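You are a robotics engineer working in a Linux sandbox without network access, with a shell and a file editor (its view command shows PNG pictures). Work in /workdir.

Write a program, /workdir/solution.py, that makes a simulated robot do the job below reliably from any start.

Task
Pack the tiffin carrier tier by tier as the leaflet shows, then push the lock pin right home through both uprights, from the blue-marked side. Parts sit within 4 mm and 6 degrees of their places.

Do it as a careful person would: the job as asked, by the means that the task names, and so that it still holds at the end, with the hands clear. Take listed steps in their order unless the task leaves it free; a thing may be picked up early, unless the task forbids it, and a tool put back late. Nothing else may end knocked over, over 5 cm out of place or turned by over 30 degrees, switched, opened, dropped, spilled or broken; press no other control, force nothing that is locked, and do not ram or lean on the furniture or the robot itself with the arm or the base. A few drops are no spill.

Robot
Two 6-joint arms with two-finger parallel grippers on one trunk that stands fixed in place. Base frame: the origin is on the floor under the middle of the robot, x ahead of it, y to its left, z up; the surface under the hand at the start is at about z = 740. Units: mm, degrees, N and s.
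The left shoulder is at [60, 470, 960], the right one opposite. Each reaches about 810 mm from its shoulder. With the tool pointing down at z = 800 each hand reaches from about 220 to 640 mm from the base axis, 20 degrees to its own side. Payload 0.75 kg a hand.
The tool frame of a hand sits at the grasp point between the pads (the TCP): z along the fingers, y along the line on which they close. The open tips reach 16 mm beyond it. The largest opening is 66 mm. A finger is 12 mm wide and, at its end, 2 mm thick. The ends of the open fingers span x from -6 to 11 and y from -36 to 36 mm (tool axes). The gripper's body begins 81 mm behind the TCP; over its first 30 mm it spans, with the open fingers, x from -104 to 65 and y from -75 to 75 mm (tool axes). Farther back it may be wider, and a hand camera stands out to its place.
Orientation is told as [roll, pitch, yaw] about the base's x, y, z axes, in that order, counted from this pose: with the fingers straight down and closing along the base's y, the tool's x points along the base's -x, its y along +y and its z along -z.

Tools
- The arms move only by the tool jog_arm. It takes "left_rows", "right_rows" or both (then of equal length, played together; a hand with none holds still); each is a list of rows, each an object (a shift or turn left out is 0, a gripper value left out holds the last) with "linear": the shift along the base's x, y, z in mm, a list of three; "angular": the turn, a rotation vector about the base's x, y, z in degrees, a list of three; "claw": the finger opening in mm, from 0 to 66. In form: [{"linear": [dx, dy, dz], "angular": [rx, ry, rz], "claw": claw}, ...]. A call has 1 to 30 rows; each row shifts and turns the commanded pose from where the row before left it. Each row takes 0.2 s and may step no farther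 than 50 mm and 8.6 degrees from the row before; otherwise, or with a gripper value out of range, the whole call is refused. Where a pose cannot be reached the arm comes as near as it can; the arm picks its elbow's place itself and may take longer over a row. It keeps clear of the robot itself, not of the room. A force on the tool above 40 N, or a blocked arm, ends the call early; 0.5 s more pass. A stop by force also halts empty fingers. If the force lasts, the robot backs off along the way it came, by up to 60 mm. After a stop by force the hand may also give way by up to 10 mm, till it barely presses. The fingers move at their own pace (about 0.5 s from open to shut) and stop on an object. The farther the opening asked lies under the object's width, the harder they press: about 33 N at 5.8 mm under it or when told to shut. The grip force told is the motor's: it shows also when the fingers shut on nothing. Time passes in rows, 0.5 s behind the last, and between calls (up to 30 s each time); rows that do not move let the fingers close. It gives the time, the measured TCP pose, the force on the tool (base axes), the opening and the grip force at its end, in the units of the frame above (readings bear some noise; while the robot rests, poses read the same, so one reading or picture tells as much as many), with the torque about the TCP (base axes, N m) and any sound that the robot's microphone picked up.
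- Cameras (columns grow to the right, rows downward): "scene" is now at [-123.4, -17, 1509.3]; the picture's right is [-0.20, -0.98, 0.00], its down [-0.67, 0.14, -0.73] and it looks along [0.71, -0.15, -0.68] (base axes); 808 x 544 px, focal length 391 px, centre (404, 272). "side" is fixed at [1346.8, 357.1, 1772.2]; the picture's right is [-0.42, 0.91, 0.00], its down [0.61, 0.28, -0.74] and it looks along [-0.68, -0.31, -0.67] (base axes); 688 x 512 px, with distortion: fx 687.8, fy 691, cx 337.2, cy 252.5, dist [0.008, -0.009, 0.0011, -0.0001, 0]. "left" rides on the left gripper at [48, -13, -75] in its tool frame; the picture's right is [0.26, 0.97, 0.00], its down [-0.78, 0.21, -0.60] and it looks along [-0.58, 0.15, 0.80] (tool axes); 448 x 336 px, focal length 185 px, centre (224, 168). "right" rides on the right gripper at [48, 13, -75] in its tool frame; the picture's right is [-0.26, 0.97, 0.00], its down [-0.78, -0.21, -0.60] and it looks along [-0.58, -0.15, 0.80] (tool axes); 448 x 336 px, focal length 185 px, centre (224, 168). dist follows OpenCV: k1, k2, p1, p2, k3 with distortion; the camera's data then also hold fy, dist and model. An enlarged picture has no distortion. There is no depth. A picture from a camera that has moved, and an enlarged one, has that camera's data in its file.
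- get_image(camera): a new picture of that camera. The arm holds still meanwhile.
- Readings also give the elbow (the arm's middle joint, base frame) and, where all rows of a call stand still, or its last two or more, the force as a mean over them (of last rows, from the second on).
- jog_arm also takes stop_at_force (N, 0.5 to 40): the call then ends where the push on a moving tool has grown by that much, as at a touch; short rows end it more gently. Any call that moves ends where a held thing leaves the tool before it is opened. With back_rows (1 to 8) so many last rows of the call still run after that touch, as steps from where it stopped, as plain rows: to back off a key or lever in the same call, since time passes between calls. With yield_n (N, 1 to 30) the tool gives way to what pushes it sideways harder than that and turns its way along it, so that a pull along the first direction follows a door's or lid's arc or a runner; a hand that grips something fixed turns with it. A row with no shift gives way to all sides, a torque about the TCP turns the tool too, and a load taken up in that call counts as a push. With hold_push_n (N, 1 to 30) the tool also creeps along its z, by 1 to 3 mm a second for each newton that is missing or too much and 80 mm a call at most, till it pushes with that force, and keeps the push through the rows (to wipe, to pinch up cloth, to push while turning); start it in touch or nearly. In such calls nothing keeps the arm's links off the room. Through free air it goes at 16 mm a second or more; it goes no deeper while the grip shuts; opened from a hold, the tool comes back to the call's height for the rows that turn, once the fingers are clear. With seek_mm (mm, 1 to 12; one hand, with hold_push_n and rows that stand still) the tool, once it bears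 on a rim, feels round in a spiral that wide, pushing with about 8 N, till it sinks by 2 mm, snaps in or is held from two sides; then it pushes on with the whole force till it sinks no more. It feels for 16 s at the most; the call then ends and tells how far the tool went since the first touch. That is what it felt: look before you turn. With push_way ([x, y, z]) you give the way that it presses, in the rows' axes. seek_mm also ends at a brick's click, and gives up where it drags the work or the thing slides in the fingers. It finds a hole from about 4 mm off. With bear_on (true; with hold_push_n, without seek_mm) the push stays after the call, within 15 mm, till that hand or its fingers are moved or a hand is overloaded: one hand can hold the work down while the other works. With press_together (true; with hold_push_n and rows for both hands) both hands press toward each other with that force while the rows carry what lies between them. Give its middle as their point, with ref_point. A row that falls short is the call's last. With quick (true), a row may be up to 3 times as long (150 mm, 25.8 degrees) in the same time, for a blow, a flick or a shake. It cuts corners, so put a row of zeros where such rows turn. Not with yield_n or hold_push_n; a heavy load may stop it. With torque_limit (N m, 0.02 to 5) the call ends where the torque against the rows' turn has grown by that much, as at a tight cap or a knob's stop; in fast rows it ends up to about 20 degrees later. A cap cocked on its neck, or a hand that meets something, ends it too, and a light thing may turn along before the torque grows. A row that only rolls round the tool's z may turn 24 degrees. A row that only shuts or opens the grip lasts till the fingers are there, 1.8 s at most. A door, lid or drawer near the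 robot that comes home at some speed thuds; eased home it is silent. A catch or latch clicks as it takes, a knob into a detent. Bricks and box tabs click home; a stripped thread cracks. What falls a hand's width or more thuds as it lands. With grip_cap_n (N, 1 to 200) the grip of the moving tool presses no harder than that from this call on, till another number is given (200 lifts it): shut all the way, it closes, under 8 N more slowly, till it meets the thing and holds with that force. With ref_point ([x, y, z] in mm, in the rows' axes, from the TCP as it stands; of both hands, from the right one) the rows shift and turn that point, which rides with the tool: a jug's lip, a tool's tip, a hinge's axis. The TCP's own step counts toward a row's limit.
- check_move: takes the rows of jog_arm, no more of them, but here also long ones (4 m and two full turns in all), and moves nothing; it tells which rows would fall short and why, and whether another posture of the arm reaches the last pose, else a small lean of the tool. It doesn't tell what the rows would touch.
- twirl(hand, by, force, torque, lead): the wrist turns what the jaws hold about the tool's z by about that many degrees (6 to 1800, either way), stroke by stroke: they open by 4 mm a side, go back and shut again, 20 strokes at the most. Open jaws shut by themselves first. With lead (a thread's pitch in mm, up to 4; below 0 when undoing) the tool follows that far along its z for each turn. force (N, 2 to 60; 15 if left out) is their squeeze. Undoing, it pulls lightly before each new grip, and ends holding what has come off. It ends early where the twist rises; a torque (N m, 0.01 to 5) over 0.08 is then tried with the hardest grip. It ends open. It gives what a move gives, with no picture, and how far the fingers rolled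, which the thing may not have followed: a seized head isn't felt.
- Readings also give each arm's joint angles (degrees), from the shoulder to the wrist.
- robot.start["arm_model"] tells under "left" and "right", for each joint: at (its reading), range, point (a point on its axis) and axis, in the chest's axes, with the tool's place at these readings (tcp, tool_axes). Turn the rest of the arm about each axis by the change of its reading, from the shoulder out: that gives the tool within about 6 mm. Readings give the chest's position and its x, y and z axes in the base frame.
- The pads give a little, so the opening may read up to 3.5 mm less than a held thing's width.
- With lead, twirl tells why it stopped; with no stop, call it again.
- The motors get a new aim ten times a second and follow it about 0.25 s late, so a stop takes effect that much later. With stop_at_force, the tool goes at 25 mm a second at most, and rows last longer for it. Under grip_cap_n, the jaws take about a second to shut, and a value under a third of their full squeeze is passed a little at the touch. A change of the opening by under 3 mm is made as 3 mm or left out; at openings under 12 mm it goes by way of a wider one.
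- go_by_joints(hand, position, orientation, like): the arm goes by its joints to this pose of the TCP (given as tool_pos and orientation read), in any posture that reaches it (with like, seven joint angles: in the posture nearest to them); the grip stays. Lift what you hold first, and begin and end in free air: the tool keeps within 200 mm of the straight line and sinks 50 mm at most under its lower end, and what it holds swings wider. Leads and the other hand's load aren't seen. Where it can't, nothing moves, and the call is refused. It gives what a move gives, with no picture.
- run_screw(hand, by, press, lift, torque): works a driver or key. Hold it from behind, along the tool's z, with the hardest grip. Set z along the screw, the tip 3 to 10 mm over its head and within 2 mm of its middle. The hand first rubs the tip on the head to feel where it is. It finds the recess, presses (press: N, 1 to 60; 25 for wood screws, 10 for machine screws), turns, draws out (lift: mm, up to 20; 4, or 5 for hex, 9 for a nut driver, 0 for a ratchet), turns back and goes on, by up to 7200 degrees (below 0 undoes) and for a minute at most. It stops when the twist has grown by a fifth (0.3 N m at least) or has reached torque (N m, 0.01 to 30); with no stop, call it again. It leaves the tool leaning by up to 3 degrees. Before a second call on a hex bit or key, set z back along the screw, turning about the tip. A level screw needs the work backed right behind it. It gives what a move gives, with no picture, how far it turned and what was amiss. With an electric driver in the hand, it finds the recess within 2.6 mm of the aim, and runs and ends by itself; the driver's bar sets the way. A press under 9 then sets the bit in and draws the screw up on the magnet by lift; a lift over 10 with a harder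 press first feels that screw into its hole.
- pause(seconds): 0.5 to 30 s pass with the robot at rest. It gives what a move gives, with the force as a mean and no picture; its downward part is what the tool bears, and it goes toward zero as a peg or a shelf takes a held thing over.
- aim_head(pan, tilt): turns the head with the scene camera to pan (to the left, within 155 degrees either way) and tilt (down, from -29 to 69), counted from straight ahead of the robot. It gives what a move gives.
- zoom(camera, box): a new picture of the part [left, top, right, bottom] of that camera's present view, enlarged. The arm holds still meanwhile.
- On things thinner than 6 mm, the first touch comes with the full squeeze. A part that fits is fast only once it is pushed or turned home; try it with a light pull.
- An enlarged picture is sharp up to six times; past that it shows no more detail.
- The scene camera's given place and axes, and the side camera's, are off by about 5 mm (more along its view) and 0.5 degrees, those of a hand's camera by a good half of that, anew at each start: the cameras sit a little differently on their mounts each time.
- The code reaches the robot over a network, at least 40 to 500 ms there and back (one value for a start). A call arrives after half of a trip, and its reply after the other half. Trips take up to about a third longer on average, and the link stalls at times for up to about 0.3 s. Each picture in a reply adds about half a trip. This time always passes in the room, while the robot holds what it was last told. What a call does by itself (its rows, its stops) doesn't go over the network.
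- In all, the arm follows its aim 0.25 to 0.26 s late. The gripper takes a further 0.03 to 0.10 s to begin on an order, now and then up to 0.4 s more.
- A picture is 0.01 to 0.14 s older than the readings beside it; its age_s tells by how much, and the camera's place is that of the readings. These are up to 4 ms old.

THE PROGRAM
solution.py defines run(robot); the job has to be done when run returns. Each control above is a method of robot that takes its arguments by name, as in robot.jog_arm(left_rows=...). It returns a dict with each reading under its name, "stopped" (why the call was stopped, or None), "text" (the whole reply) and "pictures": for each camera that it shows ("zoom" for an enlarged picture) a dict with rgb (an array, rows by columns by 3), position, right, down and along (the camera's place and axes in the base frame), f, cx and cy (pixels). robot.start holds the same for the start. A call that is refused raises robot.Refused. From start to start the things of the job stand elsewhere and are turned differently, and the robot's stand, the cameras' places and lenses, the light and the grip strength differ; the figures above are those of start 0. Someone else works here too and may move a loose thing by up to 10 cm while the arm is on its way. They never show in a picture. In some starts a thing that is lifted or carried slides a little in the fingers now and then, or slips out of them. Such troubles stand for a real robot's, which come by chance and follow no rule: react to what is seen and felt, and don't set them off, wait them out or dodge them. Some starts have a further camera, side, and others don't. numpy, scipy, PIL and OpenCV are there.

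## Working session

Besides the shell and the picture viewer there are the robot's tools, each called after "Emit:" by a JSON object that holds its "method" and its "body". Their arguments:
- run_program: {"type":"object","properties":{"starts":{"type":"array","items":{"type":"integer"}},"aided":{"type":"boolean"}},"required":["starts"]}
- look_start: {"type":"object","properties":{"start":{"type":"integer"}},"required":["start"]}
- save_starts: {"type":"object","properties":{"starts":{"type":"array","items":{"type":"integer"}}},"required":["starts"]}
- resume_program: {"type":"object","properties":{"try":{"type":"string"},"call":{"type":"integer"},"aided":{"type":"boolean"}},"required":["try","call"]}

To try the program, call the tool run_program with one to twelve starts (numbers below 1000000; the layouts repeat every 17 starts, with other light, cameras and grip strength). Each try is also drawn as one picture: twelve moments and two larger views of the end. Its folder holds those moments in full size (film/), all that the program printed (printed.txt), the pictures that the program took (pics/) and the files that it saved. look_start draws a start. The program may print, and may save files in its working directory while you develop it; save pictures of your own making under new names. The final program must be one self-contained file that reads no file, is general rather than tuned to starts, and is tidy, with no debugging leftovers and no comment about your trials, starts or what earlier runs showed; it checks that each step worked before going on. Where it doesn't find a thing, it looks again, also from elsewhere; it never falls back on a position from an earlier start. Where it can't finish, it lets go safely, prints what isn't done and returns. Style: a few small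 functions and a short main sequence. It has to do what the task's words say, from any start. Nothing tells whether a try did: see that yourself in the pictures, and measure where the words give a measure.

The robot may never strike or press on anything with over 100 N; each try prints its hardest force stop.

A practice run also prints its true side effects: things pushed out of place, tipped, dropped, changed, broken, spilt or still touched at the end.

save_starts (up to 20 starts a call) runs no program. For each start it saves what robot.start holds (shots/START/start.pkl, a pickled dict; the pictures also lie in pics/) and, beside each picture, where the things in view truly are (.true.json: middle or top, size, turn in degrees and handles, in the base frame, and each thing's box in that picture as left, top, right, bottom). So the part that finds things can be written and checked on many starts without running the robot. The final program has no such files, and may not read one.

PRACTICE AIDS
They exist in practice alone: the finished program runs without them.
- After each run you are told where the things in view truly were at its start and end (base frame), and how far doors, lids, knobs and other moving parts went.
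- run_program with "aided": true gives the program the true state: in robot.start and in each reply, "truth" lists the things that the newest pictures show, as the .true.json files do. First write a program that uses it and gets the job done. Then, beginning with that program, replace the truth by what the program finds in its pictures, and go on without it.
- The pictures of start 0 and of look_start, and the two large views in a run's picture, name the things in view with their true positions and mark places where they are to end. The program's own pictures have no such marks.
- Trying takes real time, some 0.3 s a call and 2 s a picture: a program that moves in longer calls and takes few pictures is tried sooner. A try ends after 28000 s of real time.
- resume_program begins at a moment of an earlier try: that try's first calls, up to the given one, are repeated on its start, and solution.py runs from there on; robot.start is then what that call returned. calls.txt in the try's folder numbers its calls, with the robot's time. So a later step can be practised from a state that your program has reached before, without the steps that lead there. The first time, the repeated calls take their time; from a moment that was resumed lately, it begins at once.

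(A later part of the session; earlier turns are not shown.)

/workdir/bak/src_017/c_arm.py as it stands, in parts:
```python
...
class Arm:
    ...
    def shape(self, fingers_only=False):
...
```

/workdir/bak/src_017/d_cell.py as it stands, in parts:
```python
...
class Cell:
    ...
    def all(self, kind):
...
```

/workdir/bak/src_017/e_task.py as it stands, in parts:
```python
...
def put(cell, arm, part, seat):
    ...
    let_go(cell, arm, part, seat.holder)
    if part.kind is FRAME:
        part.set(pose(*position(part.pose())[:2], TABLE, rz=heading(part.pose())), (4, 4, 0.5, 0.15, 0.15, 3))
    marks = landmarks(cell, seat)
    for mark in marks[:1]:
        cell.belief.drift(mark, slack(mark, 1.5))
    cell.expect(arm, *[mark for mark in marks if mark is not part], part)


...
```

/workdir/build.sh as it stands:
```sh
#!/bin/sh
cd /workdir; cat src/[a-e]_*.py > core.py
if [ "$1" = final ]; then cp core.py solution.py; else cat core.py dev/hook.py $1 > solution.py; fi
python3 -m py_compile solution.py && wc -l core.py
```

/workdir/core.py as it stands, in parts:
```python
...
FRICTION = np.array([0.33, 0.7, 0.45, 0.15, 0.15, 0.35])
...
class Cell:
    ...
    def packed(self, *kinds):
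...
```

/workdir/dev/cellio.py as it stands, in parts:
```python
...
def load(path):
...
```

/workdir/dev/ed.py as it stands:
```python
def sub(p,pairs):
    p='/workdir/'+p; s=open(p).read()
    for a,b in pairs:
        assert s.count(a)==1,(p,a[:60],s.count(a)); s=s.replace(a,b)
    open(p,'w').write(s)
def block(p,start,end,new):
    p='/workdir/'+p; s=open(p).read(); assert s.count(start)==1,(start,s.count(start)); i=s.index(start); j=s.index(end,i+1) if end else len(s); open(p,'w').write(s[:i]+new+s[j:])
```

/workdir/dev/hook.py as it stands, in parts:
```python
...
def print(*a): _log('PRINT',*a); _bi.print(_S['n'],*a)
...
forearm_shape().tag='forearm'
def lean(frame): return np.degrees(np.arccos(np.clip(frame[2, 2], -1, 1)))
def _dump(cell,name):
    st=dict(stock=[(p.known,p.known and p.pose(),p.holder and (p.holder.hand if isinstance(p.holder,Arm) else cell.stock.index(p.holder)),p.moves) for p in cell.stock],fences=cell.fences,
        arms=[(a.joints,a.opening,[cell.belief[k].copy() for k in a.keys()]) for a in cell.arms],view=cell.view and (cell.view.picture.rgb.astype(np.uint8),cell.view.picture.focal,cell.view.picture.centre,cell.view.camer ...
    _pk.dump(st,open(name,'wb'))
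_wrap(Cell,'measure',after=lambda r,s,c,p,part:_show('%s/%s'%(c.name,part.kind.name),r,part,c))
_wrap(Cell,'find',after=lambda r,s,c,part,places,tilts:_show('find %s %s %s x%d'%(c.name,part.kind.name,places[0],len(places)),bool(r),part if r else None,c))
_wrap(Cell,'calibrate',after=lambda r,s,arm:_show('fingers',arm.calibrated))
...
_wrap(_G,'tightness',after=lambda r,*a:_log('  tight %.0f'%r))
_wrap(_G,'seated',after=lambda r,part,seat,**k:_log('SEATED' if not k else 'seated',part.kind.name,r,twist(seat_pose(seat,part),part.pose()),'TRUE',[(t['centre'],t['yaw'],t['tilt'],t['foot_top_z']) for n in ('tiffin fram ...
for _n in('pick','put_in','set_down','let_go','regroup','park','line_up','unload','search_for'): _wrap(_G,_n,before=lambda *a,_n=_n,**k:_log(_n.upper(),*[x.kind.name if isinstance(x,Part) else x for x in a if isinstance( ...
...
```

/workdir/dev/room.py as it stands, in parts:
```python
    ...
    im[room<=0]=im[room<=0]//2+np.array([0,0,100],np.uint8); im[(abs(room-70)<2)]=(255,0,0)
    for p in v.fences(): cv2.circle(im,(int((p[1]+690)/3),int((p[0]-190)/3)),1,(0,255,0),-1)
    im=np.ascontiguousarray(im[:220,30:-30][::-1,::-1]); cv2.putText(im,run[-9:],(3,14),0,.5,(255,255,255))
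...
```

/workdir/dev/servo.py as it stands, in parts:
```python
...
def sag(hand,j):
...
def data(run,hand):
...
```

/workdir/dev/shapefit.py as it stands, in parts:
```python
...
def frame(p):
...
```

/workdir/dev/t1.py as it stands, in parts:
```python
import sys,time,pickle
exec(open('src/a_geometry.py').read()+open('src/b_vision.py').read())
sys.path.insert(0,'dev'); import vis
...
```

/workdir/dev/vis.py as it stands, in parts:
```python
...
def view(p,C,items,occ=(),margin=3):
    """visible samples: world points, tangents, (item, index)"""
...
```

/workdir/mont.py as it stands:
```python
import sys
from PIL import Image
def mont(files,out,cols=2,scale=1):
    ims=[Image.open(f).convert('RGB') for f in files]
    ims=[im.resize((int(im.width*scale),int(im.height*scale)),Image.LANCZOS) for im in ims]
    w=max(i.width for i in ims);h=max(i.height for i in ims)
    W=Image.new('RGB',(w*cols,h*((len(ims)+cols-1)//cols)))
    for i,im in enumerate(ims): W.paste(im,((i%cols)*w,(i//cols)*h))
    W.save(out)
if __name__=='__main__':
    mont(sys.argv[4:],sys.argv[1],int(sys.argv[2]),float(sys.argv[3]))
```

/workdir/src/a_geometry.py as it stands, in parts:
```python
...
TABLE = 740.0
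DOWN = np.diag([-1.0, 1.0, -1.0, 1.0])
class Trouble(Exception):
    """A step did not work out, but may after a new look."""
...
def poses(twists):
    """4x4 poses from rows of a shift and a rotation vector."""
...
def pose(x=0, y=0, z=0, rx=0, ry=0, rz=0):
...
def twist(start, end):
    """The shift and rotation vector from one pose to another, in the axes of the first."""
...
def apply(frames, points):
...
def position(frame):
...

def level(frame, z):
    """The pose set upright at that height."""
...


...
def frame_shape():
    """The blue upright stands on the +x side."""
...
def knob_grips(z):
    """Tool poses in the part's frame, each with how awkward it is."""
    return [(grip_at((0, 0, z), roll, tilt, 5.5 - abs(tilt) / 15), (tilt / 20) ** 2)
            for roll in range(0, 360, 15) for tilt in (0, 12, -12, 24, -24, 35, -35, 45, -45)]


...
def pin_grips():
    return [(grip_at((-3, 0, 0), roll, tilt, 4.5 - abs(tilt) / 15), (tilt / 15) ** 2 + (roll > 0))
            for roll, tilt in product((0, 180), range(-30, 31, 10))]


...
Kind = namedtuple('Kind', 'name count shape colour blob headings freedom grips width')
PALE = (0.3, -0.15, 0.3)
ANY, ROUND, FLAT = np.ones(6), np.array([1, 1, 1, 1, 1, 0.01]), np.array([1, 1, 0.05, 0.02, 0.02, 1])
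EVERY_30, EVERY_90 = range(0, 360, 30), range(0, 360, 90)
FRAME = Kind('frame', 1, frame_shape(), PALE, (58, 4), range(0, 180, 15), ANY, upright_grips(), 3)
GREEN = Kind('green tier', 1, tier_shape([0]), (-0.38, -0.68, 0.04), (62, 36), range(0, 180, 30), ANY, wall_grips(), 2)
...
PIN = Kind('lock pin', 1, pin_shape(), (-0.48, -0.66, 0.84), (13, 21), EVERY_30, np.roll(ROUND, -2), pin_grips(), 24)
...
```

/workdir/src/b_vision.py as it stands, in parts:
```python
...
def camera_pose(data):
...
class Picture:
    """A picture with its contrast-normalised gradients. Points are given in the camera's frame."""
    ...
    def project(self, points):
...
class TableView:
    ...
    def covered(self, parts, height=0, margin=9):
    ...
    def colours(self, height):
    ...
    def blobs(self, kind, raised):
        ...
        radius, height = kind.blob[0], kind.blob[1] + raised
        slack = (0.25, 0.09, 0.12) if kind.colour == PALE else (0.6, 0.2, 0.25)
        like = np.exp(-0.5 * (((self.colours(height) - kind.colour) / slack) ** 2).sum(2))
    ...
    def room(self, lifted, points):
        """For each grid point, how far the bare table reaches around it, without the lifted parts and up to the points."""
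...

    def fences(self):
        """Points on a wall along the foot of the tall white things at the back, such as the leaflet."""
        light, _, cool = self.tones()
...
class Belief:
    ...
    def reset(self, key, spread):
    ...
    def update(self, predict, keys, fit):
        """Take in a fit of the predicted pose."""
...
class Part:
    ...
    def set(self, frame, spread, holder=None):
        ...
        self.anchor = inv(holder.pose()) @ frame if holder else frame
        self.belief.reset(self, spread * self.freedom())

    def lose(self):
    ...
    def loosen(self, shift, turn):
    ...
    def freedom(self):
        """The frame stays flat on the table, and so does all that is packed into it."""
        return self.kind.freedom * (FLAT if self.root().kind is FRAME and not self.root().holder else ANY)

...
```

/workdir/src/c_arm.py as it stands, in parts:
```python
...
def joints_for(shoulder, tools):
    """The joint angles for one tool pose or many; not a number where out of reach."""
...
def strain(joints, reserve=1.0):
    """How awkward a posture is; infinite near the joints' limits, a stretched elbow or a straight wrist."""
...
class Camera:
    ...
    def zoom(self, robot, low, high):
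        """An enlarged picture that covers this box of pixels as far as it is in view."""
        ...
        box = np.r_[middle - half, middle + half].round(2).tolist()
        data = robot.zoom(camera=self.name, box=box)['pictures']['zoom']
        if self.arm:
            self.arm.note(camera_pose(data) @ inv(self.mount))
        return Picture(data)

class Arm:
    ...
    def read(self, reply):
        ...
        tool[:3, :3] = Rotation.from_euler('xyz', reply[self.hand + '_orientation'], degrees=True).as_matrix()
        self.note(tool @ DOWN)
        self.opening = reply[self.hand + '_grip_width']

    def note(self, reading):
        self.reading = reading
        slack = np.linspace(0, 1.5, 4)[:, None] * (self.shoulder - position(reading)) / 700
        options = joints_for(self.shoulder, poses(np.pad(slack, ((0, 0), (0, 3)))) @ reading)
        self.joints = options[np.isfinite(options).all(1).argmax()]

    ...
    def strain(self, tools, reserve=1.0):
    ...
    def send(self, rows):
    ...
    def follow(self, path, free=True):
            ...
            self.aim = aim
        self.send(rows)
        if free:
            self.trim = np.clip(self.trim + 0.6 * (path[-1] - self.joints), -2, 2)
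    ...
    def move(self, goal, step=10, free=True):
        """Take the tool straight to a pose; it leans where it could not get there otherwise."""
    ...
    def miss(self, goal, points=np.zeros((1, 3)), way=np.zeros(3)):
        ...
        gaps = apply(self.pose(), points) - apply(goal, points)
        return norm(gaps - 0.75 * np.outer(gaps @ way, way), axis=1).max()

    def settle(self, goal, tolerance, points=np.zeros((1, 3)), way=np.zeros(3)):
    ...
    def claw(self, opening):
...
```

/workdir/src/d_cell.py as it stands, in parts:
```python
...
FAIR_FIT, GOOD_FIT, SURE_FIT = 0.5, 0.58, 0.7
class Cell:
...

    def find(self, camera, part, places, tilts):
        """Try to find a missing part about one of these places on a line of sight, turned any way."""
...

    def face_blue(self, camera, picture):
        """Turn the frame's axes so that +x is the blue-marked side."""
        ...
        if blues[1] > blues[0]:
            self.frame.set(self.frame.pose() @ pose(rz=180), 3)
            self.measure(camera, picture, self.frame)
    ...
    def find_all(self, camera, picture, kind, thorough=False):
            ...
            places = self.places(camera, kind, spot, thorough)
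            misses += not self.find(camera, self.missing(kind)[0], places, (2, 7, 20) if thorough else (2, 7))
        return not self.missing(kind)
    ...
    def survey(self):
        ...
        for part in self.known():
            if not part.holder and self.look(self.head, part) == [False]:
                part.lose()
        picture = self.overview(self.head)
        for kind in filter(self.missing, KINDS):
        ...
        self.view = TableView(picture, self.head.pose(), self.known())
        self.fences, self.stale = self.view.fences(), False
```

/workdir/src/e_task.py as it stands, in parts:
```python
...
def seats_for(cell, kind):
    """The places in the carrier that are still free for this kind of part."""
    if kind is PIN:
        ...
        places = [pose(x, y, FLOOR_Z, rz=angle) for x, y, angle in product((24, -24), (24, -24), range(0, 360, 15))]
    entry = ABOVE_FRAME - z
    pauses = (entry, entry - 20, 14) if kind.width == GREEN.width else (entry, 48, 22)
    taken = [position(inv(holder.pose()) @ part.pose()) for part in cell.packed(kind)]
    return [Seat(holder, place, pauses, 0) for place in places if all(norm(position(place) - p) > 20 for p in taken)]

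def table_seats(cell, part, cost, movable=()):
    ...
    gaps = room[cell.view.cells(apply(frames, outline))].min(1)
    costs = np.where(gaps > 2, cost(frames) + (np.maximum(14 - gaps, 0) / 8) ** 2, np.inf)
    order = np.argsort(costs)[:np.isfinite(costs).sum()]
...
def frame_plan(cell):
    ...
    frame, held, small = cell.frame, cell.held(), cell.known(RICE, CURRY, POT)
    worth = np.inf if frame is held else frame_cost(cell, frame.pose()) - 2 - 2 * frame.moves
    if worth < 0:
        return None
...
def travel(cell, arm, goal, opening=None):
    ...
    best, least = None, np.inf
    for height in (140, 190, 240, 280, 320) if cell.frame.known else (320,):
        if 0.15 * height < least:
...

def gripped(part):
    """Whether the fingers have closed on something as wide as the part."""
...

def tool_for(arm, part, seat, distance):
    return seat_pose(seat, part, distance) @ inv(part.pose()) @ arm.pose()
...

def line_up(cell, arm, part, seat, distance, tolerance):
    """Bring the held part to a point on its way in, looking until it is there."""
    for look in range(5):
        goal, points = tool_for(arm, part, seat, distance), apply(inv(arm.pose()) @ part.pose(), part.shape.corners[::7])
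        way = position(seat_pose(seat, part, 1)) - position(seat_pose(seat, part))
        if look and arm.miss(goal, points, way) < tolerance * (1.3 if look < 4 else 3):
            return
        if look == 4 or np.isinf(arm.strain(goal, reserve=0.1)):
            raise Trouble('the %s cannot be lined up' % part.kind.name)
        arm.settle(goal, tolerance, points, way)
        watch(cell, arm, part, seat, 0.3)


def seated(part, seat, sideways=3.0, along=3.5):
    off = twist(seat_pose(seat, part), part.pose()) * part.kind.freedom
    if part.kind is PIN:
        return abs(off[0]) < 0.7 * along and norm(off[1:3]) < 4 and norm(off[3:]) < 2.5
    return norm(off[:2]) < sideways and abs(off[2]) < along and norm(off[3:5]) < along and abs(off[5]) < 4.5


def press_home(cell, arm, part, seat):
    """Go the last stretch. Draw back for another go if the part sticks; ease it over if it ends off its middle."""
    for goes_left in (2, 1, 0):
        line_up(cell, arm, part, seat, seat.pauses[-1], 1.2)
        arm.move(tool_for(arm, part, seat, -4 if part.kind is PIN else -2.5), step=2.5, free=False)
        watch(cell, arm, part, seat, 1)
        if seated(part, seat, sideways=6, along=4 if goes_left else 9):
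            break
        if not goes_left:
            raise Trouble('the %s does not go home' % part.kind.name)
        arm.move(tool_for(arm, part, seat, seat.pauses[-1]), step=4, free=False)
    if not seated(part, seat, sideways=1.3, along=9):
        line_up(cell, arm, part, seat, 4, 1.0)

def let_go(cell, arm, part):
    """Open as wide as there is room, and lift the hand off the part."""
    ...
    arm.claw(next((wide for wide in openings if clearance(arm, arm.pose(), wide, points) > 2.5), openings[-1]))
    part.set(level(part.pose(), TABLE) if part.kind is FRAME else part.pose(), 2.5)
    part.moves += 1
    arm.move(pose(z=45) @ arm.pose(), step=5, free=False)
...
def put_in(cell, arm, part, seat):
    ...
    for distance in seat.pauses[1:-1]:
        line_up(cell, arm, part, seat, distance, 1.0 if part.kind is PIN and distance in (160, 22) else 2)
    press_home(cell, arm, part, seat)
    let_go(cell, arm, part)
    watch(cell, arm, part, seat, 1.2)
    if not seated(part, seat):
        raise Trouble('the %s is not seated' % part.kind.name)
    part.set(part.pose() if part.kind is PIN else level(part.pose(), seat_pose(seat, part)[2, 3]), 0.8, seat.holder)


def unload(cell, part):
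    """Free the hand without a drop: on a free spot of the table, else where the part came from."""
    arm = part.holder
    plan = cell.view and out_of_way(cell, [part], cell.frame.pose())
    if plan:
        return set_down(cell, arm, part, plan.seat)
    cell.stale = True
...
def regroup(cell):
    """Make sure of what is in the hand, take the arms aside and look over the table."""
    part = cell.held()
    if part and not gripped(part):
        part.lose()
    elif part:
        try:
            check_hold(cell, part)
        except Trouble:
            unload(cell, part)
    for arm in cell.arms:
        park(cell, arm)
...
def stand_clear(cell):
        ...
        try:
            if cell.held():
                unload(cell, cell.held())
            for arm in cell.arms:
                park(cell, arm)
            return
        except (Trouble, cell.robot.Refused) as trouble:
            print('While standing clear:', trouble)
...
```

```bash
cd /workdir; cat > /tmp/t.py <<'E'
import sys; sys.path.insert(0,'/workdir/dev')
from servo import *
SEQ=[]
for run in sorted(glob.glob('/workdir/runs/019_*')):
    for hand in('left','right'):
        D=data(run,hand); prev=None; S=[]
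        for s in D:
            if prev is not None:
                dj=s['j1']-prev['j1']; sg=sag(0,s['j1'])
                restart=not s['way0'].any()
                ok=(np.sign(dj)==s['way1'])&(abs(dj)>0.1) if len(s['path'])<8 else abs(s['path'][-1]-s['path'][-5])>0.3
                if np.isfinite(s['aim']).all(): S.append((s['aim']-s['j1']+sg,s['way1'],ok&s['free'],norm(dj),sg,len(s['path']),restart,abs(dj)))
            prev=s
        if len(S)>10: SEQ.append(S)
def old():
    E=[]
    for S in SEQ:
        t=np.zeros(6)
        for r,w,ok,d,sg,n,re,dj in S:
            if re: t[:]=0
            e=r-FRICTION*w-t; t+=0.6*e*ok
            if n<8: E.append(np.where(ok,e,np.nan))
    return np.array(E)
def kf(q0=.05,q1=.01,R=.1,pf=.3,qf=0,kap=0,F=FRICTION,cap=.5):
    E=[]
    for S in SEQ:
        x=np.c_[np.zeros(6),F]; P=np.zeros((6,2,2)); P[:,0,0]=.3**2; P[:,1,1]=(pf*F)**2
        for r,w,ok,d,sg,n,re,dj in S:
            P[:,0,0]+=q0**2+min(q1*d,cap)**2+re; P[:,1,1]+=(qf*min(d,60)/60)**2
            h=np.c_[np.ones(6),w*(1+kap*(abs(sg)-[0,1,.5,0,0,0]))]; e=r-(h*x).sum(1); Ph=(P@h[...,None])[...,0]; K=Ph/((h*Ph).sum(1)+R**2)[:,None]*ok[:,None]
            x+=K*e[:,None]; P-=K[:,:,None]*Ph[:,None,:]
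            if n<8: E.append(np.where(ok,e,np.nan))
    return np.array(E)
def sh(n,E): print(n,np.sqrt(np.nanmean(E**2,0)),np.nanmedian(abs(E),0))
sh('old',old())
sh('kf',kf())
for k in [dict(R=.2),dict(q0=.1),dict(q1=.02),dict(q1=.005),dict(qf=.05),dict(qf=.1),dict(kap=.3),dict(kap=.6),dict(pf=.5),dict(pf=.0),dict(R=.2,q0=.1,qf=.05,kap=.3)]: sh(k,kf(**k))
E
python3 /tmp/t.py
```

```text
old [0.13 0.22 0.33 0.25 0.3  0.28] [0.09 0.14 0.19 0.16 0.2  0.18]
kf [0.12 0.22 0.33 0.25 0.29 0.27] [0.08 0.13 0.18 0.14 0.17 0.16]
{'R': 0.2} [0.12 0.22 0.32 0.24 0.28 0.27] [0.08 0.13 0.17 0.13 0.18 0.15]
{'q0': 0.1} [0.13 0.22 0.33 0.25 0.29 0.28] [0.08 0.13 0.18 0.14 0.18 0.17]
{'q1': 0.02} [0.13 0.22 0.33 0.25 0.29 0.27] [0.08 0.12 0.17 0.14 0.17 0.16]
{'q1': 0.005} [0.12 0.22 0.33 0.25 0.28 0.27] [0.08 0.13 0.18 0.13 0.17 0.16]
{'qf': 0.05} [0.13 0.22 0.34 0.25 0.3  0.28] [0.08 0.12 0.18 0.14 0.18 0.16]
{'qf': 0.1} [0.14 0.23 0.34 0.25 0.3  0.28] [0.09 0.12 0.18 0.14 0.19 0.17]
{'kap': 0.3} [0.12 0.21 0.33 0.25 0.29 0.27] [0.08 0.12 0.18 0.14 0.17 0.16]
{'kap': 0.6} [0.12 0.21 0.33 0.25 0.29 0.27] [0.08 0.12 0.18 0.14 0.17 0.16]
{'pf': 0.5} [0.13 0.22 0.33 0.25 0.29 0.27] [0.08 0.13 0.18 0.14 0.17 0.16]
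{'pf': 0.0} [0.14 0.22 0.32 0.26 0.29 0.29] [0.09 0.13 0.17 0.15 0.19 0.17]
{'R': 0.2, 'q0': 0.1, 'qf': 0.05, 'kap': 0.3} [0.13 0.22 0.33 0.24 0.29 0.27] [0.08 0.12 0.18 0.13 0.18 0.16]
```

```bash
cd /workdir; awk '$1>=455' runs/019_start5/log.txt | grep -v "tight\|choose\|scene/" | cut -c1-170 | head -24; cat > /tmp/t.py <<'E'
import sys; sys.path.insert(0,'/workdir/dev')
from rep import *
np.set_printoptions(precision=2,suppress=True,linewidth=200)
sys.path.insert(0,'/workdir/dev'); import cellio,re
np.set_printoptions(precision=2,suppress=True,linewidth=200)
for run in sorted(glob.glob('/workdir/runs/01[89]*')):
    seen=set()
    for f in sorted(glob.glob(run+'/cell*.pkl')):
        c=cellio.load(f)
        if c.packed(GREEN) or c.frame.holder or not c.frame.known or c.frame not in c.view.outlines: continue
        p=position(c.frame.pose()); k=tuple((p/30).round())
        if k in seen: continue
        seen.add(k); m=norm(c.view.GRID-p[:2],axis=2)<40
        print(run[14:],f[-8:-4],p.round(),np.median(c.view.colours(4)[m],0),'board',np.median(c.view.colours(4)[norm(c.view.GRID-(480,230),axis=2)<25],0))
E
python3 /tmp/t.py
```

```text
455  706    left/rice box True sc 0.63 0.58 0.58 n 145 d [ 1.9  3.1 -3.  -2.1 -0.4 -0.3] err [-4.7 -4.6  5.3] h-0.2 l2.3/0
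456  709  move left 5 to [636.   77.3 785.5] miss [ 0.3 -0.8 -0.6] [ 0. -0. -0.] q [-35.  63.  45.   7.  37.  -6.] F [-15.7, 9.5, 2.4]
457  710  claw 0 0.0
458  712  move left 5 to [637.8  78.2 807.2] miss [ 0.4  0.6 -3.9] [0.2 0.2 0.2] q [-35.  61.  45.   6.  40.  -5.] F [4.3, -3.9, -4.9]
458  712 PRINT Looking again: the rice box is not seen in the hand
458  712 PRINT Giving up: packing the rice box did not work out
458  712 UNLOAD rice box
458  712 SET_DOWN rice box
459  718  move left 23 to [557.5 140.6 817.2] miss [-0.1  0.5 -3.2] [-0.2  0.  -0.1] q [-34.  39.  86.   6.  22.  -7.] F [2.1, -0.5, 2.4]
460  718    left/rice box False sc 0.49 0.49 0.48 n 81 d [ 1.  20.7 -4.2  7.8 30.2 28.9] err [-88.7  62.1  37.3] h1.3 l0.0/0
462  721  move left 5 to [556.8 141.3 798.5] miss [-0.8  1.2 -2.1] [-0.1  0.3 -0.2] q [-34.  41.  86.   7.  20.  -7.] F [-1.6, 1.4, 3.1]
463  721    left/rice box None sc 0.47 0.46 0.21 n 35 d [ 0.2 22.2  6.6  8.2 26.9 32.2] err [-89.5  62.8  18.9] h1.3 l0.2/0
465  723  move left 3 to [556.5 141.1 788.7] miss [-1.   1.1 -1.9] [0.2 0.5 0.5] q [-34.  42.  86.   6.  19.  -6.] F [-5.0, 2.2, 3.4]
466  723    left/rice box None sc 0.11 0.11 0.09 n 57 d [ 11.   -6.8   1.5 -39.2  -1.5  12.1] err [-89.9  62.6   8.7] h0.6 l0.4/0
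467  723 PRINT While standing clear: the left arm cannot reach that far
467  723 UNLOAD rice box
468  731  move left 24 to [637.2  75.9 816.3] miss [ 1.4 -1.4  6. ] [ 0.1 -0.7 -0.1] q [-35.  60.  45.   7.  39.  -6.] F [2.4, 0.5, 3.2]
469  733  move left 8 to [636.1  76.2 787.2] miss [ 0.  -1.1  1.6] [-0.   0.1 -0.3] q [-35.  63.  45.   7.  37.  -7.] F [-15.7, 10.8, 3.2]
469  733 LET_GO rice box
470  735  claw 33 33.0
471  737  move left 10 to [636.5  74.3 831.1] miss [-0.5 -1.5 -0.9] [ 0.1  0.1 -0.2] q [-35.  59.  44.   7.  42.  -6.] F [5.5, -3.7, -5.1]
471  737 PARK
473  748  move left 48 to [ 207.2  593.2 1085.8] miss [-2.7 -6.7 -4. ] [ 0.7 -0.4  0.9] q [ 42. -38. 118.  -1.  91.   5.] F [3.8, 1.2, 2.6]
473  748 PARK
018_start2 0024 [480. -81. 740.] [ 0.17 -0.17  0.37] board [ 0.13 -0.23  0.36]
018_start2 0107 [347. -29. 740.] [ 0.14 -0.16  0.37] board [ 0.08 -0.22  0.36]
018_start7 0021 [547. -60. 740.] [ 0.44 -0.15  0.3 ] board [-0.7  -0.64  0.03]
018_start7 0064 [349. -77. 740.] [ 0.21 -0.16  0.33] board [-0.71 -0.63  0.03]
019_start10 0023 [563. -49. 740.] [ 0.48 -0.17  0.36] board [-0.09 -0.24  0.35]
019_start10 0150 [359. -31. 740.] [ 0.25 -0.16  0.34] board [-0.1  -0.23  0.36]
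019_start11 0022 [433.  49. 740.] [ 0.16 -0.1   0.3 ] board [ 0.2  -0.11  0.26]
019_start11 0064 [299.   5. 740.] [-0.09 -0.08  0.28] board [ 0.18 -0.11  0.26]
019_start3 0026 [483. -77. 740.] [ 0.18 -0.15  0.37] board [-0.8  -0.31  0.06]
019_start3 0071 [347. -50. 740.] [ 0.14 -0.14  0.37] board [-0.81 -0.24  0.07]
019_start4 0023 [394.  69. 740.] [ 0.07 -0.14  0.35] board [ 0.04 -0.02  0.01]
019_start5 0023 [460.  71. 740.] [ 0.46 -0.2   0.39] board [-0.36 -0.16  0.26]
019_start5 0107 [347.  -7. 740.] [ 0.28 -0.18  0.37] board [-0.34 -0.16  0.26]
019_start6 0022 [510.  35. 740.] [ 0.39 -0.2   0.4 ] board [-0.27 -0.2   0.31]
019_start6 0065 [297.  19. 740.] [ 0.13 -0.16  0.36] board [-0.27 -0.18  0.3 ]
019_start8 0024 [546.  37. 740.] [ 0.51 -0.18  0.36] board [-0.26 -0.21  0.32]
019_start8 0110 [359. 125. 740.] [ 0.18 -0.15  0.34] board [-0.36 -0.21  0.31]
019_start8 0151 [346.  -8. 740.] [ 0.24 -0.14  0.32] board [-0.3  -0.21  0.32]
019_start9 0021 [446. -10. 740.] [ 0.21 -0.11  0.31] board [ 0.33 -0.19  0.33]
019_start9 0046 [357.  -2. 740.] [ 0.02 -0.09  0.29] board [ 0.31 -0.19  0.33]
019_start9 0087 [298. -65. 740.] [-0.04 -0.08  0.28] board [ 0.29 -0.18  0.33]
```

```bash
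cd /workdir; awk '$1>=60 && $1<=125' runs/019_start4/log.txt | grep -i "frame\|SURVEY\|SEARCH\|PLAN" | grep -v choose | cut -c1-175 | head -40
```

```text
 67  116 SURVEY missing [] fences 1116
 67  116 PLAN ('1.8', 'frame', 'left', 'lean 0', array([395.4,  69.1, 740. ]), array([286.,  30., 740.]), '-105', 'table 1.7') cpu 1
 67  116 PICK frame
 71  139    left/frame True sc 0.72 n 405 d [-0.8  0.1 -2.  -0.5 -0.4 -1.4] err [-8.8 -4.6  0.5] h-0.5 l0.0/0
 73  141    left/frame True sc 0.73 n 353 d [ 0.2 -0.2  0.9 -0.1 -0.   0.2] err [-8.8 -4.6  0.5] h-0.4 l0.0/0
 77  147    left/frame True sc 0.76 n 254 d [-2.8  0.7 -0.2 -0.1  1.1  0.2] err [-7.5 -3.8  0.1] h-0.4 l1.8/2
 77  147 PLAN ('1.8', 'frame', 'left', 'lean 1', array([394.8,  74.9, 757.7]), array([286.,  30., 740.]), '-105', 'table 1.7') cpu 0
 77  147 SET_DOWN frame
 79  150    left/frame True sc 0.82 n 255 d [-0.6 -0.   0.1 -0.   0.1 -0.2] err [-7.5 -2.5  0.6] h-1.1 l1.3/1
 80  150    scene/frame True sc 0.79 n 377 d [ 0.4 -0.6  0.4 -0.1 -0.1  0.2] err [-7.7 -2.6  0.3] h-0.9 l1.3/1
 82  154    left/frame True sc 0.80 n 256 d [-0.1  0.2  0.1  0.3  0.1  0.3] err [-9.  -3.   0.1] h-0.0 l0.1/0
 83  154    scene/frame True sc 0.79 n 381 d [-0.3  0.4 -0.9 -0.  -0.  -0.2] err [-9.  -2.8  1.2] h-0.2 l0.1/0
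 85  156    left/frame True sc 0.79 n 255 d [ 0.2 -0.1  0.2 -0.2 -0.1 -0.3] err [-8.2 -3.   0.4] h-0.9 l0.3/0
 86  156    scene/frame True sc 0.79 n 379 d [-0.   0.1 -0.9  0.1 -0.   0.1] err [-8.4 -3.   0. ] h-0.8 l0.2/0
 87  159 LET_GO frame
 90  163    left/frame True sc 0.59 0.58 0.57 n 383 d [-3.3 -0.9  3.4 -0.1 -1.6 -0.5] err [-7.1 -2.9 -4.5] h-1.9 l0.1/4
 91  163    scene/frame False sc 0.55 0.42 0.41 n 425 d [ 6.  -3.3  6.3  0.9 -2.5 -0.3] err [-7.1 -2.9 -4.5] h-1.9 l0.1/4
 94  176    scene/frame False sc 0.56 0.46 0.38 n 425 d [ 6.4 -3.8  7.1  1.  -2.5 -0.7] err [-7.1 -2.9 -4.5] h-1.9 l0.1/4
109  176    find scene frame [733.  215.4 740. ] x1 False sc 0.37 0.37 0.36 n 377 d [ 20.7 -44.1 -14.9   0.8  -1.7 -19.8] 
110  176    find scene frame [297.7 636.2 740. ] x1 False sc 0.29 0.19 0.17 n 422 d [ 44.5 -88.4  10.5   0.   -0.1   8.4] 
111  176    find scene frame [754.5 -71.  740. ] x1 False sc 0.35 0.31 0.31 n 408 d [ 0.6 -1.2 22.8 -0.1  1.1 -1.9] 
112  176    find scene frame [503.9 641.6 740. ] x1 False sc 0.28 0.27 0.27 n 377 d [ -8.3 -66.6  10.1   0.5   0.1  -4.9] 
112  176 SURVEY missing ['frame'] fences 1116
112  176 SEARCH_FOR
114  176    find scene frame [499.4 334.2 740. ] x4 False sc 0.25 0.25 0.25 n 318 d [  2.4   2.4   2.   -0.    0.4 -17.9] 
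115  176    find scene frame [ 528.9 -358.8  740. ] x4 False sc 0.35 0.35 0.34 n 399 d [-16.6  41.8  27.9  -0.2  -0.4  -1.1] 
116  176    find scene frame [298.  635.7 740. ] x4 False sc 0.31 0.30 0.30 n 450 d [ 29.7 -23.8  21.2   0.2   0.    4. ] 
117  176    find scene frame [734.4 216.1 740. ] x4 False sc 0.41 0.40 0.39 n 375 d [ 15.2  -9.2 -17.4   1.7  -2.1  -6.7] 
120  322    right/frame True sc 0.69 0.66 0.65 n 222 d [25.3  0.3 19.   0.1 -0.6 -0. ] err [ 181.  -284.    -4.4] h-36.6 l0.1/4
121  359 PLAN ('2.6', 'curry box', 'right', 'lean 24', array([ 439.6, -106.9,  749.7]), array([ 622., -162.,  740.]), '-75', 'table 0.0') cpu 2
```

```bash
cd /workdir; ls runs/019_start4/o012*.jpg; python3 mont.py /tmp/a.png 1 1.4 runs/019_start4/o0120.jpg
```

```text
runs/019_start4/o0120.jpg
runs/019_start4/o0125.jpg
runs/019_start4/o0126.jpg
runs/019_start4/o0128.jpg
```

View /tmp/a.png

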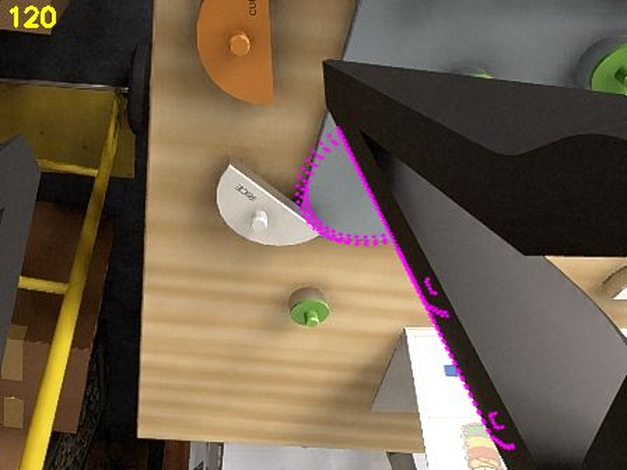

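```bash
cd /workdir; cp -r src bak/src_019; cat > /tmp/e.py <<'E'
import sys; sys.path.insert(0,'/workdir/dev')
from ed import *
A,B,C,D,T=['/workdir/src/'+n for n in('a_geometry.py','b_vision.py','c_arm.py','d_cell.py','e_task.py')]
sub(A,[('''def level(frame, z):''','''def lean(frame):
    return np.degrees(np.arccos(min(frame[2, 2], 1)))


def level(frame, z):'''),
('5.5 - abs(tilt) / 15), (tilt / 20) ** 2)','7.3 - abs(tilt) / 18), (tilt / 20) ** 2)'),
('roll, tilt, 4.5 - abs(tilt) / 15)','roll, tilt, 3.3 - abs(tilt) / 15)'),
('PALE = (0.3, -0.15, 0.3)\n','PALE, STEEL = (0.3, -0.15, 0.3), (0.15, -0.14, 0.33)\nCOLOUR_SLACK = {PALE: (0.25, 0.09, 0.12), STEEL: (0.35, 0.08, 0.11)}\n'),
("frame_shape(), PALE,","frame_shape(), STEEL,")])
sub(B,[("slack = (0.25, 0.09, 0.12) if kind.colour == PALE else (0.6, 0.2, 0.25)","slack = COLOUR_SLACK.get(kind.colour, (0.6, 0.2, 0.25))"),
('''    def fences(self):
        """Points on a wall along the foot of the tall white things at the back, such as the leaflet."""''','''    def basket(self):
        """Points on a box around the teal cloth, big enough for the basket that it lies in."""
        _, red, blue = np.moveaxis(self.colours(70), 2, 0)
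        teal = cv2.morphologyEx(np.uint8((red < -0.55) & (blue > 0.25)), cv2.MORPH_OPEN, np.ones((9, 9)))
        cloth = self.GRID[(teal > 0) & ~self.covered(self.outlines, 70)]
        if len(cloth) < 400:
            return np.zeros((0, 3))
        low, high = np.percentile(cloth, (1, 99), axis=0) + [(-60, -45), (60, 45)]
        return np.array(list(product(*np.linspace(low, high, 16).T, TABLE + np.array([40, 75, 110]))))

    def leaflet(self):
        """Points on a wall along the foot of the tall white things at the back."""'''),
("self.belief.reset(self, spread * self.freedom())","self.belief.reset(self, spread * self.kind.freedom)"),
('''        """The frame stays flat on the table, and so does all that is packed into it."""
        return self.kind.freedom * (FLAT if self.root().kind is FRAME and not self.root().holder else ANY)''',
'''        """A frame that stands flat on the table stays so, with all that is packed into it."""
        root = self.root()
        return self.kind.freedom * (FLAT if root.kind is FRAME and not root.holder and lean(root.pose()) < 2 else ANY)''')])
sub(C,[('''        data = robot.zoom(camera=self.name, box=box)['pictures']['zoom']
        if self.arm:
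            self.arm.note(camera_pose(data) @ inv(self.mount))
        return Picture(data)''','''        return Picture(robot.zoom(camera=self.name, box=box)['pictures']['zoom'])'''),
('''        self.note(tool @ DOWN)
        self.opening = reply[self.hand + '_grip_width']

    def note(self, reading):
        self.reading = reading
        slack = np.linspace(0, 1.5, 4)[:, None] * (self.shoulder - position(reading)) / 700
        options = joints_for(self.shoulder, poses(np.pad(slack, ((0, 0), (0, 3)))) @ reading)
''','''        self.reading, self.opening = tool @ DOWN, reply[self.hand + '_grip_width']
        slack = np.linspace(0, 1.5, 4)[:, None] * (self.shoulder - position(tool)) / 700
        options = joints_for(self.shoulder, poses(np.pad(slack, ((0, 0), (0, 3)))) @ self.reading)
'''),
("        self.send(rows)\n        if free","        self.send(rows + [{}, {}])\n        if free"),
("0.75 * np.outer","0.65 * np.outer")])
block(D,"    def find(self, camera","    def face_blue",'''    def find(self, camera, part, places, tilts=(0, 7)):
        """Try to find a part about one of these places on a line of sight: turned any way, level or tilted."""
        kind = part.kind
        middle = apply(inv(camera.pose()), places[-1:] + (0, 0, 0.4 * kind.shape.corners[:, 2].max()))[0]
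        pixel, half = camera.lens.project(middle), 0.8 * (kind.shape.size + 40) * camera.lens.focal / middle[2]
        picture, best = camera.zoom(self.robot, pixel - half, pixel + half), None
        enough = len(kind.shape.points) / 2 if camera.arm else 60
        for tilt, place in product(tilts, places):
            height = 0.2 if kind is FRAME and not tilt else 4 + tilt / 3
            spread = np.array([13, 13, height, tilt + 0.1, tilt + 0.1, 90 / len(kind.headings)])
            for angle in kind.headings:
                part.set(pose(*place, rz=angle), spread)
                fit = self.fit(camera, picture, part)
                likely = fit.count >= enough and -20 < (camera.pose() @ fit.pose)[2, 3] - place[2] < 30
                if likely and fit.score > (best[0].score + 0.002 * tilt if best else GOOD_FIT):
                    best = fit, place, spread
            if best and best[0].score > SURE_FIT:
                break
        part.lose()
        twins = [other for other in self.known() if other.kind.width == kind.width]
        if not best or any(norm(twist(camera.pose() @ best[0].pose, other.pose())[:3]) < 15 for other in twins):
            return False
        fit, place, spread = best
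        part.set(level(camera.pose() @ fit.pose, place[2]), spread)
        self.belief.update(*self.relation(camera, part), fit)
        if kind is FRAME:
            self.face_blue(camera, picture)
        return True

''')
sub(D,[("self.frame.set(self.frame.pose() @ pose(rz=180), 3)","self.frame.set(self.frame.pose() @ pose(rz=180), 3 * self.frame.freedom())"),
("places, (2, 7, 20) if thorough else (2, 7))","places, (0, 7, 20) if thorough else (0, 7))"),
('''            if not part.holder and self.look(self.head, part) == [False]:
                part.lose()
''','''            just_moved = part is self.frame and part.moves and not self.packed(GREEN)
            if not part.holder and (just_moved or self.look(self.head, part) == [False]):
                self.find(self.head, part, position(part.pose())[None])
'''),
("self.fences, self.stale = self.view.fences(), False","self.fences, self.stale = np.vstack([self.view.leaflet(), self.view.basket()]), False")])
sub(T,[('''    entry = ABOVE_FRAME - z
''','''    halfway = pose(*position(inv(holder.pose()) @ cell.frame.pose())[:2] / 2)
    entry = ABOVE_FRAME - z
'''),
('''    return [Seat(holder, place, pauses, 0) for place in places if all(norm(position(place) - p) > 20 for p in taken)]''',
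'''    free = [place for place in places if all(norm(position(place) - other) > 20 for other in taken)]
    return [Seat(holder, halfway @ place, pauses, 0) for place in free]'''),
('''    """The places in the carrier that are still free for this kind of part."""''','''    """The free places for this kind of part. Those in a tier make up for half of that tier's offset."""'''),
("np.where(gaps > 2, cost(frames) + (np.maximum(14 - gaps, 0) / 8) ** 2, np.inf)","np.where(gaps > 8, cost(frames) + (np.maximum(20 - gaps, 0) / 9) ** 2, np.inf)"),
("    worth = np.inf if frame is held else frame_cost(cell, frame.pose()) - 2 - 2 * frame.moves\n",
 "    stands = frame is not held and lean(frame.pose()) < 2\n    worth = frame_cost(cell, frame.pose()) - 2 - 2 * frame.moves if stands else np.inf\n"),
("(140, 190, 240, 280, 320)","(100, 140, 190, 240, 280, 320)")])
block(T,"def gripped(part)","def tool_for",'''def gripped(arm, part):
    """Whether the fingers have closed on something as wide as the part."""
    return max(1, part.kind.width - 5) < arm.opening < part.kind.width + 6


def check_hold(cell, part):
    """Measure how a part lies in the hand, where it may have slid."""
    for shift, cameras in ((0.5, [part.holder.camera]), (4, [part.holder.camera, cell.head])):
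        part.loosen(shift, 2.5 * shift)
        if gripped(part.holder, part) and any([cell.look(camera, part)[0] for camera in cameras]):
            return
    raise Trouble('the %s is not seen in the hand' % part.kind.name)


def reach_for(cell, arm, part, grip, tolerance):
    """Look at a part from the hand, then go to this tool pose on it."""
    part.loosen(0.3, 0.3)
    if cell.look(arm.camera, part) != [True]:
        part.lose()
        raise Trouble('the %s is not under the hand' % part.kind.name)
    arm.settle(part.pose() @ grip, tolerance)


def pick(cell, arm, part, grip):
    """Take a part. Fingers that meet something wider try again higher up; those that meet nothing, deeper."""
    wide, back = part.kind.width + 16, 0
    park(cell, cell.arms[arm is cell.arms[0]])
    travel(cell, arm, part.pose() @ grip @ pose(z=-BACK_OFF), opening=wide)
    if not arm.calibrated:
        cell.calibrate(arm)
    for distance in (35, 0):
        reach_for(cell, arm, part, grip @ pose(z=-distance), 3)
    for _ in range(3):
        reach_for(cell, arm, part, grip @ pose(z=-back), 1.6)
        arm.claw(0)
        if gripped(arm, part):
            arm.origin = arm.pose()
            part.set(part.pose(), 2, holder=arm)
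            withdraw(cell, arm, LIFT)
            return check_hold(cell, part)
        back += 1.7 if arm.opening > part.kind.width else -1.7
        arm.claw(wide)
    raise Trouble('the %s cannot be gripped' % part.kind.name)


''')
block(T,"def line_up(","def let_go",'''def line_up(cell, arm, part, seat, distance, tolerance):
    """Bring the held part to a point on its way in, looking until it is there; whether it came near enough."""
    for look in range(5):
        goal, points = tool_for(arm, part, seat, distance), apply(inv(arm.pose()) @ part.pose(), part.shape.corners[::7])
        way = position(seat_pose(seat, part, 1)) - position(seat_pose(seat, part))
        miss = arm.miss(goal, points, way)
        if miss < 1.3 * tolerance or look == 4 or np.isinf(arm.strain(goal, reserve=0.1)):
            return miss < 3 * tolerance
        arm.settle(goal, tolerance, points, way)
        watch(cell, arm, part, seat, 0.3)


def seated(part, seat, sideways, along):
    off = twist(seat_pose(seat, part), part.pose()) * part.kind.freedom
    if part.kind is PIN:
        return abs(off[0]) < 0.6 * along and norm(off[1:3]) < 4 and norm(off[3:]) < 2.5
    return norm(off[:2]) < sideways and abs(off[2]) < along and norm(off[3:5]) < along and abs(off[5]) < 4.5


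def go_home(cell, arm, part, seat):
    """Go the last stretch, with another go if the part sticks. The pin is pushed; the others are eased in."""
    for goes_left in (2, 1, 0):
        line_up(cell, arm, part, seat, seat.pauses[-1], 1.2)
        arm.move(tool_for(arm, part, seat, -4 if part.kind is PIN else 2), step=2.5, free=part.kind is not PIN)
        watch(cell, arm, part, seat, 1)
        if seated(part, seat, sideways=6, along=3.5 if part.kind is PIN and goes_left else 8):
            return part.kind is PIN or line_up(cell, arm, part, seat, 2.5, 1.0)
        arm.move(tool_for(arm, part, seat, seat.pauses[-1]), step=4, free=False)
    raise Trouble('the %s does not go home' % part.kind.name)


''')
sub(T,[("    part.set(level(part.pose(), TABLE) if part.kind is FRAME else part.pose(), 2.5)\n",
"    if part.kind is FRAME:\n        part.set(level(part.pose(), TABLE), 2.5 * FLAT)\n    else:\n        part.set(part.pose(), 2.5)\n"),
('''        line_up(cell, arm, part, seat, distance, 1.0 if part.kind is PIN and distance in (160, 22) else 2)
    press_home(cell, arm, part, seat)
''','''        if not line_up(cell, arm, part, seat, distance, 1.0 if part.kind is PIN and distance in (160, 22) else 2):
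            raise Trouble('the %s cannot be lined up' % part.kind.name)
    go_home(cell, arm, part, seat)
'''),
("    if not seated(part, seat):\n","    if not seated(part, seat, sideways=min(2.1 + 0.3 * part.moves, 3.2), along=3.5):\n"),
("    part.set(part.pose() if part.kind is PIN else level(part.pose(), seat_pose(seat, part)[2, 3]), 0.8, seat.holder)\n",
 "    rest = part.pose() if part.kind is PIN else level(part.pose(), seat_pose(seat, part)[2, 3])\n    part.set(rest, 0.8 * FLAT, seat.holder)\n"),
('''    arm = part.holder
    plan = cell.view and''','''    arm = part.holder
    if arm.opening < 1:
        return part.lose()
    plan = cell.view and'''),
('''    part = cell.held()
    if part and not gripped(part):
        part.lose()
    elif part:
        try:
            check_hold(cell, part)
        except Trouble:
            unload(cell, part)
''','''    if cell.held():
        try:
            check_hold(cell, cell.held())
        except Trouble:
            unload(cell, cell.held())
''')])
sub('/workdir/dev/hook.py',[("lambda r,s,c,part,places,tilts:","lambda r,s,c,part,places,tilts=0:"),("'F',_S['F'])))\n_SERVO","'F',_S['F'],'o',s.opening)))\n_SERVO"),("'SEATED' if not k else 'seated'","'SEATED' if k['sideways']<6 else 'seated'")])
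sub('/workdir/dev/room.py',[("v.fences()","np.vstack([v.leaflet(),v.basket()])")])
E
python3 /tmp/e.py && ./build.sh && python3 dev/room.py 017_start2 019_start3 019_start4 019_start5 019_start6 017_start7 019_start8 019_start9 019_start10 019_start11 016_start0 016_start1
```

```text
Traceback (most recent call last):
  File "/tmp/e.py", line 4, in <module>
    sub(A,[('''def level(frame, z):''','''def lean(frame):
    ~~~^^^^^^^^^^^^^^^^^^^^^^^^^^^^^^^^^^^^^^^^^^^^^^^^^^^
  File "/workdir/dev/ed.py", line 2, in sub
    p='/workdir/'+p; s=open(p).read()
                       ~~~~^^^
FileNotFoundError: [Errno 2] No such file or directory: '/workdir//workdir/src/a_geometry.py'
```

```bash
cd /workdir; sed -i "s|'/workdir/src/'+n|'src/'+n|; s|sub('/workdir/dev/|sub('dev/|" /tmp/e.py; python3 /tmp/e.py && ./build.sh && python3 dev/room.py 017_start2 019_start3 019_start4 019_start5 019_start6 017_start7 019_start8 019_start9 019_start10 019_start11 016_start0 016_start1
```

```text
Traceback (most recent call last):
  File "/tmp/e.py", line 209, in <module>
    sub('dev/hook.py',[("lambda r,s,c,part,places,tilts:","lambda r,s,c,part,places,tilts=0:"),("'F',_S['F'])))\n_SERVO","'F',_S['F'],'o',s.opening)))\n_SERVO"),("'SEATED' if not k else 'seated'","'SEATED' if k['sideways']<6 else 'seated'")])
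    ~~~^^^^^^^^^^^^^^^^^^^^^^^^^^^^^^^^^^^^^^^^^^^^^^^^^^^^^^^^^^^^^^^^^^^^^^^^^^^^^^^^^^^^^^^^^^^^^^^^^^^^^^^^^^^^^^^^^^^^^^^^^^^^^^^^^^^^^^^^^^^^^^^^^^^^^^^^^^^^^^^^^^^^^^^^^^^^^^^^^^^^^^^^^^^^^^^^^^^^^^^^^^^^^^^^^^^^^^^^^^^^^^^^^^^^^^^^^^^
  File "/workdir/dev/ed.py", line 4, in sub
    assert s.count(a)==1,(p,a[:60],s.count(a)); s=s.replace(a,b)
           ^^^^^^^^^^^^^
AssertionError: ('/workdir/dev/hook.py', "'F',_S['F'])))\n_SERVO", 0)
```

```bash
cd /workdir; python3 - <<'E'
import sys; sys.path.insert(0,'/workdir/dev')
from ed import *
sub('dev/hook.py',[("lambda r,s,c,part,places,tilts:","lambda r,s,c,part,places,tilts=0:"),("'F',_S['F']))\n_SERVO","'F',_S['F'],'o',s.opening))\n_SERVO"),("'SEATED' if not k else 'seated'","'SEATED' if k['sideways']<6 else 'seated'")])
sub('dev/room.py',[("v.fences()","np.vstack([v.leaflet(),v.basket()])")])
E
./build.sh && python3 dev/room.py 017_start2 019_start3 019_start4 019_start5 019_start6 017_start7 019_start8 019_start9 019_start10 019_start11 016_start0 016_start1
```

```text
1550 core.py
```

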